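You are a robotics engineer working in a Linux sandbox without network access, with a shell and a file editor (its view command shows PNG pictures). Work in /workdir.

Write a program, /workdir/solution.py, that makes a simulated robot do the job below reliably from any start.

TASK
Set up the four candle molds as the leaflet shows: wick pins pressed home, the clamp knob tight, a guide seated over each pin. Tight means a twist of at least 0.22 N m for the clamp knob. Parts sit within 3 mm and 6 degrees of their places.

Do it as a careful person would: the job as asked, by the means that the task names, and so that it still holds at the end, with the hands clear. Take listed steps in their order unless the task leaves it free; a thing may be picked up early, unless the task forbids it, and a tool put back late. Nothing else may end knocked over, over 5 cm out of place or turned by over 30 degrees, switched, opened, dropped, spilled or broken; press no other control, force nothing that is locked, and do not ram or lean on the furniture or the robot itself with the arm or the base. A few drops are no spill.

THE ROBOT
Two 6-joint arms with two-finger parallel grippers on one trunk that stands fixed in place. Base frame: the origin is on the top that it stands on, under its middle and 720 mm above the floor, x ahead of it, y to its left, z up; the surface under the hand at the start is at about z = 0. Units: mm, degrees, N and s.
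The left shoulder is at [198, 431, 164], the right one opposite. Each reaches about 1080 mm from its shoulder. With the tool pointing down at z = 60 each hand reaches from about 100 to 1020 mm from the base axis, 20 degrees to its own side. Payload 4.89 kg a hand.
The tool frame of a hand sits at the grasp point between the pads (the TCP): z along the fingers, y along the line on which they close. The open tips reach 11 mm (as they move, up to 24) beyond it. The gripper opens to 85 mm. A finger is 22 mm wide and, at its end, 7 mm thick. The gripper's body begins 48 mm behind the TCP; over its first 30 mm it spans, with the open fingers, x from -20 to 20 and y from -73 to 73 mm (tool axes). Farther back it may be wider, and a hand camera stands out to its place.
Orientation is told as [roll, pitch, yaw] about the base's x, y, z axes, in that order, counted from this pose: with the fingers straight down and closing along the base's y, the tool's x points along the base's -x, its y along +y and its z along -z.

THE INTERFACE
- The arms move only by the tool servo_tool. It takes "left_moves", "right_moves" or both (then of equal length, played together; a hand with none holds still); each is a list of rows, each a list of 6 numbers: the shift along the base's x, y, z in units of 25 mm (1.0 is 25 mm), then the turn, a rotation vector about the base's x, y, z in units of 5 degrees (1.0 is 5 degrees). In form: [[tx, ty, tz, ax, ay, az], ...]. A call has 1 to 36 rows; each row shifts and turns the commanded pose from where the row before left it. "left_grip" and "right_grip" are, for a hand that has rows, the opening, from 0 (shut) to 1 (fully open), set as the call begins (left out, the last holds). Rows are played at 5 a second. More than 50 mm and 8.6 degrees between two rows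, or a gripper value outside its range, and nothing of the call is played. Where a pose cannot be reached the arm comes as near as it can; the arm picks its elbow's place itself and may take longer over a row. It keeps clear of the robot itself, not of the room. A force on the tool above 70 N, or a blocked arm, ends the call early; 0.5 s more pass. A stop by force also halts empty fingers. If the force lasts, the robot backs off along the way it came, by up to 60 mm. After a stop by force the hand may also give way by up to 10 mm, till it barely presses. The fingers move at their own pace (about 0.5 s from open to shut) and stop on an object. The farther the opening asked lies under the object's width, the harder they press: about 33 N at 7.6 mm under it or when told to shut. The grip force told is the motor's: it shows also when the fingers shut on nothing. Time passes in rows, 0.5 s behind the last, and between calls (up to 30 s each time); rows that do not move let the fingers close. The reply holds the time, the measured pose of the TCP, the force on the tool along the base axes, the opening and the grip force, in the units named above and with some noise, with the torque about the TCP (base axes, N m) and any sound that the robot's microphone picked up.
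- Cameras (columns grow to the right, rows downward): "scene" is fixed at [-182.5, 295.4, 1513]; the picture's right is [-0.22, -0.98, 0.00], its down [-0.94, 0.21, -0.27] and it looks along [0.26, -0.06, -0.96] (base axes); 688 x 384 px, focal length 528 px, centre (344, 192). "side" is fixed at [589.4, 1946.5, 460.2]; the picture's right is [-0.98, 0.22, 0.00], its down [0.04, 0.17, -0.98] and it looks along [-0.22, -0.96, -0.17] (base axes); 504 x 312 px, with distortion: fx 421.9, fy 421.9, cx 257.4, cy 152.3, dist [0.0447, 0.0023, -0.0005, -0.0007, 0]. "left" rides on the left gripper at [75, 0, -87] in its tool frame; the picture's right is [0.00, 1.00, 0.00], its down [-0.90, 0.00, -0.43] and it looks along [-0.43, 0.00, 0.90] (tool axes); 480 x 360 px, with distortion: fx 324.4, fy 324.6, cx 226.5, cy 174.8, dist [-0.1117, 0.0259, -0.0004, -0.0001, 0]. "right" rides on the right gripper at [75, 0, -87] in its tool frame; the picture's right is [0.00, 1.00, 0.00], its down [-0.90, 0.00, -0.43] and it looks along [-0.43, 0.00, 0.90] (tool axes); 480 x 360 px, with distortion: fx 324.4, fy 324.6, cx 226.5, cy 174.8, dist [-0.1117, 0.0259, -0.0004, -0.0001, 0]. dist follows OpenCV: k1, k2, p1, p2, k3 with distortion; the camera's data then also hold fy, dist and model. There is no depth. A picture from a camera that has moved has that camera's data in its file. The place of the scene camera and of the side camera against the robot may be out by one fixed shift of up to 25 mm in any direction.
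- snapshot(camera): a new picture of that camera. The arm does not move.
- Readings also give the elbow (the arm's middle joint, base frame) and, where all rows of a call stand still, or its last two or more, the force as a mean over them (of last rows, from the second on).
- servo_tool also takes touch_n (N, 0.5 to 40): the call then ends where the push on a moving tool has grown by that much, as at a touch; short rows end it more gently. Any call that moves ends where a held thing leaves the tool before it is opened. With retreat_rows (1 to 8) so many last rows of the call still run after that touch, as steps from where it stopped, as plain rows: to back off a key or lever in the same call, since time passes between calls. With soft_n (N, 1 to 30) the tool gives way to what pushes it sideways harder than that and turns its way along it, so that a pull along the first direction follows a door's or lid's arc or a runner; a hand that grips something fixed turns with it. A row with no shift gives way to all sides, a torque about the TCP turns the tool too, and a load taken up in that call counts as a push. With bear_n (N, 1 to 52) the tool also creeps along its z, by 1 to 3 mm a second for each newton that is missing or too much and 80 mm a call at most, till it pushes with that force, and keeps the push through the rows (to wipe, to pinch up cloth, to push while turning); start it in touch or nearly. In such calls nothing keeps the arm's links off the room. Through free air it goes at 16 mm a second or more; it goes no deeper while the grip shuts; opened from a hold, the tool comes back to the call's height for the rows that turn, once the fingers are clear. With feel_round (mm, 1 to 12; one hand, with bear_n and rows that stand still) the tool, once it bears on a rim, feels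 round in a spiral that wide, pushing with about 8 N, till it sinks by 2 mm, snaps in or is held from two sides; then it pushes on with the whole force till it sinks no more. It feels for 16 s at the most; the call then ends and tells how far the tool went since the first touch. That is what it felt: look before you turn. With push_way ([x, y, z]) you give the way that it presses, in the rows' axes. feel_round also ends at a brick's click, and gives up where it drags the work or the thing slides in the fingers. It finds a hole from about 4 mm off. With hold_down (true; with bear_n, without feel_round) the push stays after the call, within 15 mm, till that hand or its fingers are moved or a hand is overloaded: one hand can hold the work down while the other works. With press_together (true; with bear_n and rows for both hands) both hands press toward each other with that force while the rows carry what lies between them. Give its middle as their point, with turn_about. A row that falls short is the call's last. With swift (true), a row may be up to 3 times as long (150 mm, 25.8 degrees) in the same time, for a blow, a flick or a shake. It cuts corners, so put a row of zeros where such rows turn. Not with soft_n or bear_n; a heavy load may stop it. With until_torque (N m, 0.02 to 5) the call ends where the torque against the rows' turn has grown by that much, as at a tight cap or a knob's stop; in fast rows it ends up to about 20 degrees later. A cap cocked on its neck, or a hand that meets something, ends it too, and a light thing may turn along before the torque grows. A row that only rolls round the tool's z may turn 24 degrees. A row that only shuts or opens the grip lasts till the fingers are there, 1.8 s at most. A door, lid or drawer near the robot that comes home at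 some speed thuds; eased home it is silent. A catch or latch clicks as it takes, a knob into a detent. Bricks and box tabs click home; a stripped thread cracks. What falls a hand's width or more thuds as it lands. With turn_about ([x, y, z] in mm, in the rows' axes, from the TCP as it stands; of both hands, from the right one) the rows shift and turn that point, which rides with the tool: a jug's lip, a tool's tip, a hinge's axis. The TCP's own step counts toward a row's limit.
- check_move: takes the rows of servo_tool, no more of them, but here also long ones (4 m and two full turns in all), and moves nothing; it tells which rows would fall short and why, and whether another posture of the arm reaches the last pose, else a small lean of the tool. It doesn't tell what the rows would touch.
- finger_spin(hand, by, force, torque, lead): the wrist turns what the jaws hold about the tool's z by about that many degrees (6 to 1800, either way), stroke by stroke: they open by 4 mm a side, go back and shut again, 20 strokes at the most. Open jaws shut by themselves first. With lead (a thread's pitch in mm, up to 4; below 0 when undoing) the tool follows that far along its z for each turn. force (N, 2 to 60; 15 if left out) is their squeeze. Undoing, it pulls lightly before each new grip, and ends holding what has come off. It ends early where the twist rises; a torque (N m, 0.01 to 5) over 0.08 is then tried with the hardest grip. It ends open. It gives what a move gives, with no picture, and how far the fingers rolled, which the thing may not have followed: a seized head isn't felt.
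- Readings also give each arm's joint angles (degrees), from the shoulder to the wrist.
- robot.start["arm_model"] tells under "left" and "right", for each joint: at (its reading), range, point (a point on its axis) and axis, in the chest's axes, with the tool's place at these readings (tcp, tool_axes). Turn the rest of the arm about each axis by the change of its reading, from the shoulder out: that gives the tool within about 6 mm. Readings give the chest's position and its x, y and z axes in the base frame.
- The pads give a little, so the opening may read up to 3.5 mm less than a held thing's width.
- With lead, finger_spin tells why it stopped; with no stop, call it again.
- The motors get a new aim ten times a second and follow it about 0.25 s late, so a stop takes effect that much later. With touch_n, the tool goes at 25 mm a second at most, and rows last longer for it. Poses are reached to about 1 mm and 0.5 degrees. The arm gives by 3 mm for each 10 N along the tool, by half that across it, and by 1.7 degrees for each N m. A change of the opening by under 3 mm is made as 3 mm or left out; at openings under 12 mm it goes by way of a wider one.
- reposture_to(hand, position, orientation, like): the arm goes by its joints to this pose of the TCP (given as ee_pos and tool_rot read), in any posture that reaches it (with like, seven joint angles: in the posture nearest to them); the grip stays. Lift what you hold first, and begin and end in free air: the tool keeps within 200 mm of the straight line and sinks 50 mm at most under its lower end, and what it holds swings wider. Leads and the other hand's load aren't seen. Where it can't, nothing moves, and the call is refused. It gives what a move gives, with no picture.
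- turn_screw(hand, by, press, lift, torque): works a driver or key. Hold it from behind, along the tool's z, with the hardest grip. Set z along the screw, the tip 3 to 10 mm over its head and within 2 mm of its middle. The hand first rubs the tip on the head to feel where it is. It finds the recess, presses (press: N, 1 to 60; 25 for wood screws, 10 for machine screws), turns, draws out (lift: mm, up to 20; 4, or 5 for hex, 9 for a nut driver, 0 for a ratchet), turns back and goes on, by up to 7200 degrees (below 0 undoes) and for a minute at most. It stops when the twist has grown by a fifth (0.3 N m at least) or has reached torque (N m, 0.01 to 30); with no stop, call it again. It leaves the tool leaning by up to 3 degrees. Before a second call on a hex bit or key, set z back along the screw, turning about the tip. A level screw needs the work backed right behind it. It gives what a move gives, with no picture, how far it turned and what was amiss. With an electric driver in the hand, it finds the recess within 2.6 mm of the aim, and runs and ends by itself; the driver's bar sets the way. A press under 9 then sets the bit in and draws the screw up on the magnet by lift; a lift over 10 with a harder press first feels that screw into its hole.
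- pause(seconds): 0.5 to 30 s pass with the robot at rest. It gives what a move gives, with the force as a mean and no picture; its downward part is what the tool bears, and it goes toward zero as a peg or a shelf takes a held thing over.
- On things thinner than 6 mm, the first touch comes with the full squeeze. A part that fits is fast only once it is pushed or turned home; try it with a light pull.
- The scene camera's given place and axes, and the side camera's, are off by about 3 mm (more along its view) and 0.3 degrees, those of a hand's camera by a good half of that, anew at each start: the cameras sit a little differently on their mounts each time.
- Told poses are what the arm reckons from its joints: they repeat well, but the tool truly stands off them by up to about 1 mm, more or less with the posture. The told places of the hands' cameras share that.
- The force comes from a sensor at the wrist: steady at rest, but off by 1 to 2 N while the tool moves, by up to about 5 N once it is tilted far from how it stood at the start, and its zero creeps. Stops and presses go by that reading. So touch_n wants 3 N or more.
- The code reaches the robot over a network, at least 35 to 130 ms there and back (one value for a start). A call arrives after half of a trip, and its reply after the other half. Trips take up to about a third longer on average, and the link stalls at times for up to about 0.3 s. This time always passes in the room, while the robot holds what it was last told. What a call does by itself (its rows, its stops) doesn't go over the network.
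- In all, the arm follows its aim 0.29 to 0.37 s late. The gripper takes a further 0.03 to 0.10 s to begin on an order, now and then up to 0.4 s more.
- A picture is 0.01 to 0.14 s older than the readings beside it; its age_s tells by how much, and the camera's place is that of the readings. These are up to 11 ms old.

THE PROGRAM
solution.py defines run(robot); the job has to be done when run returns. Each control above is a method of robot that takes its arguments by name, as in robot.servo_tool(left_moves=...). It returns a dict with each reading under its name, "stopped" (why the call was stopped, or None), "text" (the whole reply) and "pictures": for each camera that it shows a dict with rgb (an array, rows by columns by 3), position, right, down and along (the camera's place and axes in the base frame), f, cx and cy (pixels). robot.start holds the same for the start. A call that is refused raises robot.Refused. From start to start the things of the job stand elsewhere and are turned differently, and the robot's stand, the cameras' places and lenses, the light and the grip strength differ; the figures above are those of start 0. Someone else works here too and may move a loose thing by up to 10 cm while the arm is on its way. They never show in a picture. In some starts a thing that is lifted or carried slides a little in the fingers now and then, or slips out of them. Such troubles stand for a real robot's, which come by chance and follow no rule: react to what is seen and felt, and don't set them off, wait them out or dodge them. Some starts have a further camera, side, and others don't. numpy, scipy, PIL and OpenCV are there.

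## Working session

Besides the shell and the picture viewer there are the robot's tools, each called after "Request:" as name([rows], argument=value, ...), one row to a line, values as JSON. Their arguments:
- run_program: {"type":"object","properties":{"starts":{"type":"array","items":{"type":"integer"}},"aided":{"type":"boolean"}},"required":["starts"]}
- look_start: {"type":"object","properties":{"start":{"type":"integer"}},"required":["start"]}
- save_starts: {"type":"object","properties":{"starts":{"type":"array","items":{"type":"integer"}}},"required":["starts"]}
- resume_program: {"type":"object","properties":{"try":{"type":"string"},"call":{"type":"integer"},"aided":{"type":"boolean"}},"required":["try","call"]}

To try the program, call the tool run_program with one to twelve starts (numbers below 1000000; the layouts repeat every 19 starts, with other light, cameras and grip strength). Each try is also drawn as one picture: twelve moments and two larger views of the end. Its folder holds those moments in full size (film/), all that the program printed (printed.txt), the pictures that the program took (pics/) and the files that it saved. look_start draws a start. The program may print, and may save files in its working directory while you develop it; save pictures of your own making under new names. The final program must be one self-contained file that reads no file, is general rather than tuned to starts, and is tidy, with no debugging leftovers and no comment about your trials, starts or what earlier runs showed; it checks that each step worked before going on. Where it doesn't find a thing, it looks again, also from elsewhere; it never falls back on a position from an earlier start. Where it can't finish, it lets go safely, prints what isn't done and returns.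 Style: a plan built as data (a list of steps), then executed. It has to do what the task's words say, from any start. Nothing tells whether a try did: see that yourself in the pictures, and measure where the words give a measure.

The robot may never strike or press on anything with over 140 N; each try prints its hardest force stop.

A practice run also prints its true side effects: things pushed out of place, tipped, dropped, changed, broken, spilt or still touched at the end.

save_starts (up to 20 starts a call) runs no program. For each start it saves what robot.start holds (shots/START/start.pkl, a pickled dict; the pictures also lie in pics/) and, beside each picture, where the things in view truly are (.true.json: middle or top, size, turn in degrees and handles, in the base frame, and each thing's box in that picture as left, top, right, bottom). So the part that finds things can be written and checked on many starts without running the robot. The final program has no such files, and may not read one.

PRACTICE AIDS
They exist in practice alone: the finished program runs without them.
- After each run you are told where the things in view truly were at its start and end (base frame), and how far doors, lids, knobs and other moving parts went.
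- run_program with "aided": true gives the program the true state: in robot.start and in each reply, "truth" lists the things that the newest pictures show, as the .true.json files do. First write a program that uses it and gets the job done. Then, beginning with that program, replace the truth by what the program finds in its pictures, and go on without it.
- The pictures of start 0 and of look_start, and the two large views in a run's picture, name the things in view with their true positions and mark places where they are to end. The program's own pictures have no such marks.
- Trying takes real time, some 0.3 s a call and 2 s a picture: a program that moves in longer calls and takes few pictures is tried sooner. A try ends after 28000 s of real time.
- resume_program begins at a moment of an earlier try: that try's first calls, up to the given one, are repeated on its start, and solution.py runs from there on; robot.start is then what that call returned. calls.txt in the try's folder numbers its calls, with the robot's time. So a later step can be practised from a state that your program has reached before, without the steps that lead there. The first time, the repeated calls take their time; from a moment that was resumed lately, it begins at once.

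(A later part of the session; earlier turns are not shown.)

Request:
run_program(starts=[100,101,102,103,104,105,106,107,108,109], aided=true)

```text
start 100: the program ran to its end; ended at 1701 s after 850 calls; force stops 0; side effects: none; picture: runs/038_start100/film.png
truly, at the start (base frame, mm): mold base middle [275.0, 200.0, 62.0], turned -90.0 degrees; rubber seal middle [402.0, 52.0, 12.0], turned -120.0 degrees; mold tube middle [121.0, 306.0, 38.0], turned -112.0 degrees; pin guide middle [29.0, 90.0, 10.0], turned -131.0 degrees; rubber seal middle [182.0, 427.0, 12.0], turned 16.0 degrees; mold tube middle [445.0, 486.0, 38.0], turned -28.0 degrees; pin guide middle [426.0, 187.0, 10.0], turned 35.0 degrees; rubber seal middle [272.0, 578.0, 12.0], turned 46.0 degrees; mold tube middle [410.0, 638.0, 38.0], turned 16.0 degrees; pin guide middle [201.0, 348.0, 10.0], turned -22.0 degrees; rubber seal middle [143.0, 513.0, 12.0], turned -16.0 degrees; mold tube middle [303.0, 438.0, 38.0], turned -121.0 degrees; pin guide middle [471.0, -113.0, 10.0], turned -76.0 degrees; clamp plate middle [98.0, -216.0, 12.0], turned -178.0 degrees; wick pin middle [257.0, 57.0, 63.0], turned -67.0 degrees; wick pin middle [272.0, 20.0, 63.0], turned -67.0 degrees
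truly, at the end (base frame, mm): mold base middle [275.0, 200.0, 62.0], turned -90.0 degrees; rubber seal middle [316.0, 242.0, 23.0], turned 14.0 degrees; mold tube middle [316.0, 159.0, 63.0], turned 36.0 degrees; pin guide middle [317.0, 158.0, 103.0], turned 45.0 degrees; rubber seal middle [317.0, 159.0, 23.0], turned -11.0 degrees; mold tube middle [232.0, 243.0, 63.0], turned 17.0 degrees; pin guide middle [316.0, 242.0, 103.0], turned -45.0 degrees; rubber seal middle [232.0, 242.0, 23.0], turned -113.0 degrees; mold tube middle [233.0, 158.0, 63.0], turned 46.0 degrees; pin guide middle [233.0, 158.0, 103.0], turned 135.0 degrees; rubber seal middle [232.0, 158.0, 23.0], turned -18.0 degrees; mold tube middle [316.0, 242.0, 63.0], turned 103.0 degrees; pin guide middle [232.0, 243.0, 103.0], turned -135.0 degrees; clamp plate middle [274.0, 200.0, 101.0], turned -180.0 degrees; wick pin middle [316.0, 242.0, 74.0], turned -110.0 degrees; wick pin middle [232.0, 242.0, 74.0], turned -22.0 degrees
seat rubber seal 2: the rubber seal has left the left hand
clear the mold base: the rubber seal has left the left hand
seat rubber seal 4: the rubber seal has left the left hand
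seat pin guide 4: the pin guide has left the left hand
The four molds are set up.

start 101: the program ran to its end; ended at 1289 s after 746 calls; force stops 0; side effects: none; picture: runs/038_start101/film.png
truly, at the start (base frame, mm): mold base middle [270.0, 192.0, 62.0], turned -83.0 degrees; rubber seal middle [90.0, 233.0, 12.0], turned 50.0 degrees; mold tube middle [320.0, 455.0, 38.0], turned 9.0 degrees; pin guide middle [70.0, 92.0, 10.0], turned 116.0 degrees; rubber seal middle [340.0, 612.0, 12.0], turned -115.0 degrees; mold tube middle [446.0, 195.0, 38.0], turned -117.0 degrees; pin guide middle [382.0, 23.0, 10.0], turned 100.0 degrees; rubber seal middle [296.0, 365.0, 12.0], turned 86.0 degrees; mold tube middle [430.0, 524.0, 38.0], turned 150.0 degrees; pin guide middle [213.0, 362.0, 10.0], turned -48.0 degrees; rubber seal middle [233.0, 518.0, 12.0], turned -70.0 degrees; mold tube middle [83.0, 550.0, 38.0], turned -42.0 degrees; pin guide middle [436.0, -10.0, 10.0], turned 53.0 degrees; clamp plate middle [403.0, -256.0, 12.0], turned -17.0 degrees; wick pin middle [187.0, 23.0, 63.0], turned -54.0 degrees; wick pin middle [210.0, -10.0, 63.0], turned -54.0 degrees
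truly, at the end (base frame, mm): mold base middle [270.0, 192.0, 62.0], turned -83.0 degrees; rubber seal middle [224.0, 229.0, 24.0], turned 162.0 degrees; mold tube middle [223.0, 229.0, 64.0], turned 44.0 degrees; pin guide middle [70.0, 92.0, 10.0], turned 116.0 degrees; rubber seal middle [233.0, 145.0, 24.0], turned -79.0 degrees; mold tube middle [308.0, 240.0, 64.0], turned 158.0 degrees; pin guide middle [405.0, -55.0, 10.0], turned 109.0 degrees; rubber seal middle [307.0, 240.0, 24.0], turned -147.0 degrees; mold tube middle [234.0, 145.0, 64.0], turned -174.0 degrees; pin guide middle [213.0, 362.0, 10.0], turned -48.0 degrees; rubber seal middle [317.0, 155.0, 24.0], turned -169.0 degrees; mold tube middle [317.0, 155.0, 64.0], turned -35.0 degrees; pin guide middle [436.0, -10.0, 10.0], turned 53.0 degrees; clamp plate middle [364.0, -75.0, 24.0], turned 0.0 degrees; wick pin middle [307.0, 240.0, 75.0], turned 74.0 degrees; wick pin middle [224.0, 229.0, 75.0], turned 163.0 degrees
lay on the clamp plate: the clamp plate has left the right hand
the pin guide is not where it should be
lay on the clamp plate: the clamp plate has left the right hand
the pin guide is not where it should be
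find what is lost: not found: pin guide
find what is lost: not found: pin guide
Not done: find what is lost; lay on the clamp plate; put on the clamp knob; tighten the clamp knob; seat pin guide 1; seat pin guide 2; seat pin guide 3; seat pin guide 4; look the molds over

start 102: the program ran to its end; ended at 1585 s after 778 calls; force stops 1, the hardest at 70 N; side effects: none; picture: runs/038_start102/film.png
truly, at the start (base frame, mm): mold base middle [217.0, 222.0, 62.0], turned 6.0 degrees; rubber seal middle [386.0, 134.0, 12.0], turned 132.0 degrees; mold tube middle [424.0, 313.0, 38.0], turned -179.0 degrees; pin guide middle [103.0, 38.0, 10.0], turned 15.0 degrees; rubber seal middle [202.0, 389.0, 12.0], turned -106.0 degrees; mold tube middle [212.0, 484.0, 38.0], turned 134.0 degrees; pin guide middle [426.0, 63.0, 10.0], turned 167.0 degrees; rubber seal middle [451.0, 433.0, 12.0], turned 17.0 degrees; mold tube middle [179.0, 681.0, 38.0], turned -170.0 degrees; pin guide middle [310.0, 72.0, 10.0], turned -68.0 degrees; rubber seal middle [334.0, 406.0, 12.0], turned 70.0 degrees; mold tube middle [400.0, 574.0, 38.0], turned -123.0 degrees; pin guide middle [367.0, -182.0, 10.0], turned -112.0 degrees; clamp plate middle [98.0, -207.0, 12.0], turned -18.0 degrees; wick pin middle [212.0, 56.0, 63.0], turned -90.0 degrees; wick pin middle [211.0, 16.0, 63.0], turned -90.0 degrees
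truly, at the end (base frame, mm): mold base middle [246.0, 199.0, 62.0], turned 4.0 degrees; rubber seal middle [285.0, 245.0, 23.0], turned -44.0 degrees; mold tube middle [285.0, 245.0, 63.0], turned 80.0 degrees; pin guide middle [292.0, 160.0, 103.0], turned -131.0 degrees; rubber seal middle [291.0, 160.0, 23.0], turned 108.0 degrees; mold tube middle [291.0, 161.0, 63.0], turned -146.0 degrees; pin guide middle [285.0, 245.0, 103.0], turned 140.0 degrees; rubber seal middle [207.0, 154.0, 24.0], turned 96.0 degrees; mold tube middle [207.0, 154.0, 63.0], turned -164.0 degrees; pin guide middle [207.0, 154.0, 103.0], turned -40.0 degrees; rubber seal middle [201.0, 239.0, 23.0], turned -45.0 degrees; mold tube middle [201.0, 239.0, 63.0], turned -5.0 degrees; pin guide middle [202.0, 239.0, 103.0], turned -131.0 degrees; clamp plate middle [247.0, 200.0, 101.0], turned 5.0 degrees; wick pin middle [285.0, 245.0, 74.0], turned 49.0 degrees; wick pin middle [201.0, 239.0, 74.0], turned -47.0 degrees
stand mold tube 2: the mold tube is not where it should be
lay on the clamp plate: the clamp plate has left the right hand
seat pin guide 1: the pin guide has left the left hand
find what is lost: the left arm was stopped: stopped in row 20 (left hand): the arm was blocked (upper arm on something outside); the commanded pose is now the measured one
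The four molds are set up.

start 103: the program ran to its end; ended at 1632 s after 833 calls; force stops 0; side effects: none; picture: runs/038_start103/film.png
truly, at the start (base frame, mm): mold base middle [362.0, 0.0, 62.0], turned 179.0 degrees; rubber seal middle [106.0, 160.0, 12.0], turned 137.0 degrees; mold tube middle [274.0, 140.0, 38.0], turned -97.0 degrees; pin guide middle [330.0, -295.0, 10.0], turned 137.0 degrees; rubber seal middle [180.0, 41.0, 12.0], turned 116.0 degrees; mold tube middle [398.0, 179.0, 38.0], turned -91.0 degrees; pin guide middle [312.0, -167.0, 10.0], turned -117.0 degrees; rubber seal middle [179.0, 282.0, 12.0], turned -110.0 degrees; mold tube middle [314.0, 273.0, 38.0], turned 155.0 degrees; pin guide middle [201.0, -46.0, 10.0], turned 168.0 degrees; rubber seal middle [201.0, 435.0, 12.0], turned -98.0 degrees; mold tube middle [362.0, 442.0, 38.0], turned 97.0 degrees; pin guide middle [381.0, -214.0, 10.0], turned 142.0 degrees; clamp plate middle [265.0, -448.0, 12.0], turned 23.0 degrees; clamp knob middle [450.0, -215.0, 13.0], turned 3.0 degrees; leaflet middle [618.0, 97.0, 133.0], turned -97.0 degrees
truly, at the end (base frame, mm): mold base middle [362.0, 0.0, 62.0], turned 179.0 degrees; rubber seal middle [321.0, 43.0, 23.0], turned -118.0 degrees; mold tube middle [321.0, 43.0, 63.0], turned -8.0 degrees; pin guide middle [404.0, -43.0, 103.0], turned -136.0 degrees; rubber seal middle [405.0, 42.0, 23.0], turned -96.0 degrees; mold tube middle [405.0, 42.0, 63.0], turned -167.0 degrees; pin guide middle [322.0, 42.0, 103.0], turned -136.0 degrees; rubber seal middle [319.0, -41.0, 23.0], turned -65.0 degrees; mold tube middle [404.0, -43.0, 63.0], turned 73.0 degrees; pin guide middle [406.0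, 42.0, 103.0], turned 134.0 degrees; rubber seal middle [404.0, -43.0, 23.0], turned -40.0 degrees; mold tube middle [319.0, -41.0, 63.0], turned 142.0 degrees; pin guide middle [319.0, -41.0, 103.0], turned -46.0 degrees; clamp plate middle [362.0, 0.0, 101.0], turned 89.0 degrees; wick pin middle [405.0, 42.0, 74.0], turned 21.0 degrees; wick pin middle [321.0, 43.0, 74.0], turned 108.0 degrees
seat rubber seal 3: the rubber seal is not where it should be
seat rubber seal 3: the rubber seal has left the left hand
stand mold tube 3: the mold tube has left the left hand
stand mold tube 4: the mold tube is not where it should be
The four molds are set up.

start 104: the program ran to its end; ended at 1833 s after 933 calls; force stops 0; side effects: none; picture: runs/038_start104/film.png
truly, at the start (base frame, mm): mold base middle [275.0, 200.0, 62.0], turned -90.0 degrees; rubber seal middle [464.0, 94.0, 12.0], turned 83.0 degrees; mold tube middle [116.0, 600.0, 38.0], turned -79.0 degrees; pin guide middle [141.0, -115.0, 10.0], turned -62.0 degrees; rubber seal middle [214.0, 443.0, 12.0], turned -8.0 degrees; mold tube middle [134.0, 255.0, 38.0], turned -95.0 degrees; pin guide middle [72.0, 155.0, 10.0], turned -165.0 degrees; rubber seal middle [342.0, 533.0, 12.0], turned 97.0 degrees; mold tube middle [301.0, 447.0, 38.0], turned -152.0 degrees; pin guide middle [439.0, 285.0, 10.0], turned 174.0 degrees; rubber seal middle [317.0, 684.0, 12.0], turned -116.0 degrees; mold tube middle [415.0, 362.0, 38.0], turned 103.0 degrees; pin guide middle [587.0, -41.0, 10.0], turned -75.0 degrees; clamp plate middle [203.0, -273.0, 12.0], turned 167.0 degrees; wick pin middle [271.0, -24.0, 63.0], turned -79.0 degrees; wick pin middle [279.0, -63.0,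 63.0], turned -79.0 degrees
truly, at the end (base frame, mm): mold base middle [275.0, 200.0, 62.0], turned -90.0 degrees; rubber seal middle [317.0, 243.0, 24.0], turned -157.0 degrees; mold tube middle [116.0, 600.0, 38.0], turned -79.0 degrees; pin guide middle [141.0, -115.0, 10.0], turned -62.0 degrees; rubber seal middle [316.0, 158.0, 24.0], turned -128.0 degrees; mold tube middle [134.0, 255.0, 38.0], turned -95.0 degrees; pin guide middle [72.0, 155.0, 10.0], turned -165.0 degrees; rubber seal middle [233.0, 243.0, 24.0], turned 127.0 degrees; mold tube middle [301.0, 447.0, 38.0], turned -152.0 degrees; pin guide middle [439.0, 285.0, 10.0], turned 174.0 degrees; rubber seal middle [232.0, 158.0, 24.0], turned -101.0 degrees; mold tube middle [415.0, 362.0, 38.0], turned 103.0 degrees; pin guide middle [587.0, -41.0, 10.0], turned -75.0 degrees; clamp plate middle [203.0, -273.0, 12.0], turned 167.0 degrees; wick pin middle [233.0, 243.0, 75.0], turned -24.0 degrees; wick pin middle [232.0, 157.0, 75.0], turned 64.0 degrees
insert wick pin 1: the wick pin has left the left hand
insert wick pin 1: the fingers met something beside the wick pin
insert wick pin 1: the wick pin has left the left hand
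insert wick pin 3: the wick pin has left the right hand
insert wick pin 3: the wick pin is not where it should be
insert wick pin 4: no wick pin can be brought to its place
insert wick pin 4: no wick pin can be brought to its place
insert wick pin 4: no wick pin can be brought to its place
insert wick pin 4: no wick pin can be brought to its place
insert wick pin 4: no wick pin can be brought to its place
insert wick pin 4: no wick pin can be brought to its place
Not done: insert wick pin 4; press home wick pin 4; stand mold tube 1; stand mold tube 2; stand mold tube 3; stand mold tube 4; lay on the clamp plate; put on the clamp knob; tighten the clamp knob; seat pin guide 1; seat pin guide 2; seat pin guide 3; seat pin guide 4; look the molds over

start 105: the program ran to its end; ended at 1506 s after 762 calls; force stops 0; side effects: none; picture: runs/038_start105/film.png
truly, at the start (base frame, mm): mold base middle [276.0, -112.0, 62.0], turned -90.0 degrees; rubber seal middle [89.0, -100.0, 12.0], turned -80.0 degrees; mold tube middle [414.0, 261.0, 38.0], turned 154.0 degrees; pin guide middle [202.0, -270.0, 10.0], turned 109.0 degrees; rubber seal middle [67.0, 292.0, 12.0], turned 153.0 degrees; mold tube middle [415.0, -185.0, 38.0], turned 93.0 degrees; pin guide middle [-7.0, -280.0, 10.0], turned -142.0 degrees; rubber seal middle [299.0, 83.0, 12.0], turned -14.0 degrees; mold tube middle [459.0, 169.0, 38.0], turned 79.0 degrees; pin guide middle [361.0, -284.0, 10.0], turned 88.0 degrees; rubber seal middle [244.0, 223.0, 12.0], turned -177.0 degrees; mold tube middle [279.0, 377.0, 38.0], turned 23.0 degrees; pin guide middle [12.0, -198.0, 10.0], turned 64.0 degrees; clamp plate middle [219.0, -594.0, 12.0], turned -108.0 degrees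; wick pin middle [280.0, -259.0, 63.0], turned -79.0 degrees; wick pin middle [287.0, -298.0, 63.0], turned -79.0 degrees
truly, at the end (base frame, mm): mold base middle [276.0, -113.0, 62.0], turned -90.0 degrees; rubber seal middle [234.0, -70.0, 23.0], turned 147.0 degrees; mold tube middle [235.0, -156.0, 63.0], turned -160.0 degrees; pin guide middle [320.0, -155.0, 103.0], turned -135.0 degrees; rubber seal middle [319.0, -155.0, 23.0], turned 17.0 degrees; mold tube middle [318.0, -70.0, 63.0], turned 139.0 degrees; pin guide middle [234.0, -155.0, 103.0], turned -45.0 degrees; rubber seal middle [318.0, -70.0, 23.0], turned 107.0 degrees; mold tube middle [233.0, -70.0, 63.0], turned 80.0 degrees; pin guide middle [319.0, -70.0, 103.0], turned -44.0 degrees; rubber seal middle [235.0, -155.0, 23.0], turned -71.0 degrees; mold tube middle [319.0, -154.0, 63.0], turned -50.0 degrees; pin guide middle [234.0, -71.0, 103.0], turned -133.0 degrees; clamp plate middle [276.0, -112.0, 101.0], turned 1.0 degrees; wick pin middle [318.0, -70.0, 74.0], turned 8.0 degrees; wick pin middle [234.0, -70.0, 74.0], turned 113.0 degrees
stand mold tube 4: the mold tube has left the left hand
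seat pin guide 2: the pin guide has left the left hand
The four molds are set up.

start 106: the program ran to its end; ended at 2299 s after 1136 calls; force stops 0; side effects: wax tube0 on the floor; picture: runs/038_start106/film.png
truly, at the start (base frame, mm): mold base middle [289.0, -183.0, 62.0], turned -95.0 degrees; rubber seal middle [200.0, -18.0, 12.0], turned -114.0 degrees; mold tube middle [166.0, 87.0, 38.0], turned -67.0 degrees; pin guide middle [426.0, -319.0, 10.0], turned 137.0 degrees; rubber seal middle [311.0, 121.0, 12.0], turned -33.0 degrees; mold tube middle [98.0, -124.0, 38.0], turned 73.0 degrees; pin guide middle [518.0, -542.0, 10.0], turned -20.0 degrees; rubber seal middle [228.0, 301.0, 12.0], turned 152.0 degrees; mold tube middle [22.0, 124.0, 38.0], turned 178.0 degrees; pin guide middle [369.0, -424.0, 10.0], turned -155.0 degrees; rubber seal middle [439.0, 221.0, 12.0], turned 65.0 degrees; mold tube middle [317.0, 305.0, 38.0], turned -177.0 degrees; pin guide middle [466.0, -447.0, 10.0], turned 137.0 degrees; clamp plate middle [191.0, -681.0, 12.0], turned -96.0 degrees; wick pin middle [288.0, -437.0, 63.0], turned -95.0 degrees; wick pin middle [284.0, -477.0, 63.0], turned -95.0 degrees
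truly, at the end (base frame, mm): mold base middle [289.0, -183.0, 62.0], turned -95.0 degrees; rubber seal middle [250.0, -139.0, 24.0], turned 116.0 degrees; mold tube middle [-102.0, 87.0, -694.0], turned 58.0 degrees; pin guide middle [426.0, -319.0, 10.0], turned 137.0 degrees; rubber seal middle [243.0, -222.0, 24.0], turned 67.0 degrees; mold tube middle [250.0, -139.0, 64.0], turned -141.0 degrees; pin guide middle [518.0, -542.0, 10.0], turned -20.0 degrees; rubber seal middle [335.0, -145.0, 24.0], turned -91.0 degrees; mold tube middle [22.0, 124.0, 38.0], turned 178.0 degrees; pin guide middle [369.0, -424.0, 10.0], turned -155.0 degrees; rubber seal middle [327.0, -229.0, 24.0], turned 60.0 degrees; mold tube middle [317.0, 305.0, 38.0], turned -177.0 degrees; pin guide middle [466.0, -447.0, 10.0], turned 137.0 degrees; clamp plate middle [191.0, -681.0, 12.0], turned -96.0 degrees; clamp knob middle [350.0, -322.0, 13.0], turned 107.0 degrees
insert wick pin 1: the wick pin has left the right hand
stand mold tube 2: the mold tube has left the left hand
find what is lost: not found: mold tube
find what is lost: not found: mold tube
Not done: find what is lost; stand mold tube 2; stand mold tube 3; stand mold tube 4; lay on the clamp plate; put on the clamp knob; tighten the clamp knob; seat pin guide 1; seat pin guide 2; seat pin guide 3; seat pin guide 4; look the molds over

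start 107: the program ran to its end; ended at 967 s after 520 calls; force stops 0; side effects: none; picture: runs/038_start107/film.png
truly, at the start (base frame, mm): mold base middle [265.0, 235.0, 62.0], turned -86.0 degrees; rubber seal middle [327.0, 86.0, 12.0], turned 140.0 degrees; mold tube middle [513.0, 557.0, 38.0], turned -20.0 degrees; pin guide middle [369.0, -155.0, 10.0], turned -99.0 degrees; rubber seal middle [407.0, 308.0, 12.0], turned 7.0 degrees; mold tube middle [204.0, 483.0, 38.0], turned -112.0 degrees; pin guide middle [397.0, 185.0, 10.0], turned 66.0 degrees; rubber seal middle [141.0, 637.0, 12.0], turned 94.0 degrees; mold tube middle [436.0, 395.0, 38.0], turned -54.0 degrees; pin guide middle [495.0, -152.0, 10.0], turned 139.0 degrees; rubber seal middle [325.0, 712.0, 12.0], turned -24.0 degrees; mold tube middle [304.0, 520.0, 38.0], turned 39.0 degrees; pin guide middle [130.0, -16.0, 10.0], turned -58.0 degrees; clamp plate middle [203.0, -248.0, 12.0], turned -168.0 degrees; clamp knob middle [401.0, 34.0, 13.0], turned 99.0 degrees; leaflet middle [640.0, 125.0, 133.0], turned -83.0 degrees
truly, at the end (base frame, mm): mold base middle [274.0, 227.0, 62.0], turned -86.0 degrees; rubber seal middle [230.0, 267.0, 24.0], turned 37.0 degrees; mold tube middle [513.0, 557.0, 38.0], turned -20.0 degrees; pin guide middle [369.0, -155.0, 10.0], turned -99.0 degrees; rubber seal middle [313.0, 272.0, 24.0], turned -170.0 degrees; mold tube middle [204.0, 483.0, 38.0], turned -112.0 degrees; pin guide middle [397.0, 185.0, 10.0], turned 66.0 degrees; rubber seal middle [319.0, 187.0, 24.0], turned -56.0 degrees; mold tube middle [436.0, 395.0, 38.0], turned -54.0 degrees; pin guide middle [495.0, -152.0, 10.0], turned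 139.0 degrees; rubber seal middle [235.0, 183.0, 24.0], turned 10.0 degrees; mold tube middle [304.0, 520.0, 38.0], turned 39.0 degrees; pin guide middle [130.0, -16.0, 10.0], turned -58.0 degrees; clamp plate middle [203.0, -248.0, 12.0], turned -168.0 degrees; wick pin middle [313.0, 272.0, 75.0], turned 11.0 degrees; wick pin middle [230.0, 267.0, 75.0], turned -104.0 degrees
seat rubber seal 4: the rubber seal is not where it should be
insert wick pin 1: the wick pin has left the left hand
insert wick pin 1: the wick pin has left the left hand
insert wick pin 2: the wick pin has left the left hand
insert wick pin 4: the wick pin has left the right hand
insert wick pin 4: no wick pin can be brought to its place
insert wick pin 4: no wick pin can be brought to its place
insert wick pin 4: no wick pin can be brought to its place
insert wick pin 4: no wick pin can be brought to its place
insert wick pin 4: no wick pin can be brought to its place
Not done: insert wick pin 4; press home wick pin 4; stand mold tube 1; stand mold tube 2; stand mold tube 3; stand mold tube 4; lay on the clamp plate; put on the clamp knob; tighten the clamp knob; seat pin guide 1; seat pin guide 2; seat pin guide 3; seat pin guide 4; look the molds over

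start 108: the program ran to its end; ended at 1530 s after 867 calls; force stops 0; side effects: none; picture: runs/038_start108/film.png
truly, at the start (base frame, mm): mold base middle [196.0, 124.0, 62.0], turned 178.0 degrees; rubber seal middle [199.0, 411.0, 12.0], turned 10.0 degrees; mold tube middle [459.0, 336.0, 38.0], turned -76.0 degrees; pin guide middle [415.0, -298.0, 10.0], turned 93.0 degrees; rubber seal middle [92.0, 271.0, 12.0], turned -93.0 degrees; mold tube middle [357.0, 7.0, 38.0], turned -89.0 degrees; pin guide middle [330.0, 180.0, 10.0], turned 51.0 degrees; rubber seal middle [205.0, 319.0, 12.0], turned -124.0 degrees; mold tube middle [360.0, 345.0, 38.0], turned -88.0 degrees; pin guide middle [332.0, 249.0, 10.0], turned 45.0 degrees; rubber seal middle [274.0, 614.0, 12.0], turned 13.0 degrees; mold tube middle [295.0, 430.0, 38.0], turned -87.0 degrees; pin guide middle [470.0, 180.0, 10.0], turned -39.0 degrees; clamp plate middle [204.0, -287.0, 12.0], turned 160.0 degrees; wick pin middle [218.0, -8.0, 63.0], turned -74.0 degrees; wick pin middle [229.0, -46.0, 63.0], turned -74.0 degrees
truly, at the end (base frame, mm): mold base middle [196.0, 124.0, 62.0], turned 178.0 degrees; rubber seal middle [239.0, 165.0, 24.0], turned -80.0 degrees; mold tube middle [236.0, 79.0, 64.0], turned -93.0 degrees; pin guide middle [415.0, -298.0, 10.0], turned 93.0 degrees; rubber seal middle [155.0, 167.0, 24.0], turned 159.0 degrees; mold tube middle [155.0, 167.0, 64.0], turned 169.0 degrees; pin guide middle [392.0, 255.0, 10.0], turned 90.0 degrees; rubber seal middle [152.0, 83.0, 24.0], turned -95.0 degrees; mold tube middle [152.0, 82.0, 64.0], turned -45.0 degrees; pin guide middle [332.0, 249.0, 10.0], turned 45.0 degrees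; rubber seal middle [236.0, 80.0, 24.0], turned 174.0 degrees; mold tube middle [240.0, 165.0, 64.0], turned -30.0 degrees; pin guide middle [470.0, 180.0, 10.0], turned -39.0 degrees; clamp plate middle [196.0, 124.0, 102.0], turned 178.0 degrees; wick pin middle [155.0, 167.0, 75.0], turned -177.0 degrees; wick pin middle [152.0, 83.0, 75.0], turned 43.0 degrees
stand mold tube 1: the mold tube does not go home
put on the clamp knob: the clamp knob has left the right hand
the pin guide is not where it should be
find what is lost: not found: clamp knob
find what is lost: not found: clamp knob
Not done: find what is lost; put on the clamp knob; tighten the clamp knob; seat pin guide 1; seat pin guide 2; seat pin guide 3; seat pin guide 4; look the molds over

start 109: the program ran to its end; ended at 1756 s after 893 calls; force stops 0; side effects: none; picture: runs/038_start109/film.png
truly, at the start (base frame, mm): mold base middle [275.0, 0.0, 62.0], turned -90.0 degrees; rubber seal middle [445.0, 99.0, 12.0], turned 20.0 degrees; mold tube middle [365.0, -231.0, 38.0], turned -96.0 degrees; pin guide middle [582.0, -341.0, 10.0], turned -151.0 degrees; rubber seal middle [127.0, -6.0, 12.0], turned 112.0 degrees; mold tube middle [299.0, 341.0, 26.0], turned -104.0 degrees; pin guide middle [437.0, -334.0, 10.0], turned -41.0 degrees; rubber seal middle [243.0, 196.0, 12.0], turned 100.0 degrees; mold tube middle [395.0, 207.0, 38.0], turned 95.0 degrees; pin guide middle [132.0, -141.0, 10.0], turned -107.0 degrees; rubber seal middle [429.0, 468.0, 12.0], turned -53.0 degrees; mold tube middle [291.0, 392.0, 38.0], turned 152.0 degrees; pin guide middle [472.0, -79.0, 10.0], turned -134.0 degrees; clamp plate middle [276.0, -484.0, 12.0], turned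 48.0 degrees; wick pin middle [229.0, -145.0, 63.0], turned -93.0 degrees; wick pin middle [223.0, -265.0, 63.0], turned -93.0 degrees
truly, at the end (base frame, mm): mold base middle [275.0, 0.0, 62.0], turned -90.0 degrees; rubber seal middle [317.0, 42.0, 23.0], turned 139.0 degrees; mold tube middle [233.0, 43.0, 63.0], turned -172.0 degrees; pin guide middle [317.0, -42.0, 103.0], turned 45.0 degrees; rubber seal middle [233.0, 43.0, 23.0], turned -82.0 degrees; mold tube middle [317.0, -42.0, 63.0], turned -71.0 degrees; pin guide middle [232.0, -41.0, 103.0], turned 135.0 degrees; rubber seal middle [233.0, -42.0, 23.0], turned -157.0 degrees; mold tube middle [317.0, 42.0, 63.0], turned 1.0 degrees; pin guide middle [234.0, 42.0, 103.0], turned -134.0 degrees; rubber seal middle [317.0, -42.0, 23.0], turned -79.0 degrees; mold tube middle [232.0, -41.0, 63.0], turned -89.0 degrees; pin guide middle [317.0, 42.0, 103.0], turned -45.0 degrees; clamp plate middle [274.0, 0.0, 101.0], turned 90.0 degrees; wick pin middle [317.0, 42.0, 74.0], turned 112.0 degrees; wick pin middle [233.0, -42.0, 74.0], turned 24.0 degrees
insert wick pin 1: the wick pin has left the right hand
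stand mold tube 4: the mold tube is not where it should be
stand mold tube 4: the mold tube is not where it should be
stand mold tube 4: the mold tube is not where it should be
lay on the clamp plate: the clamp plate has left the right hand
seat pin guide 4: the pin guide has left the right hand
The four molds are set up.
```

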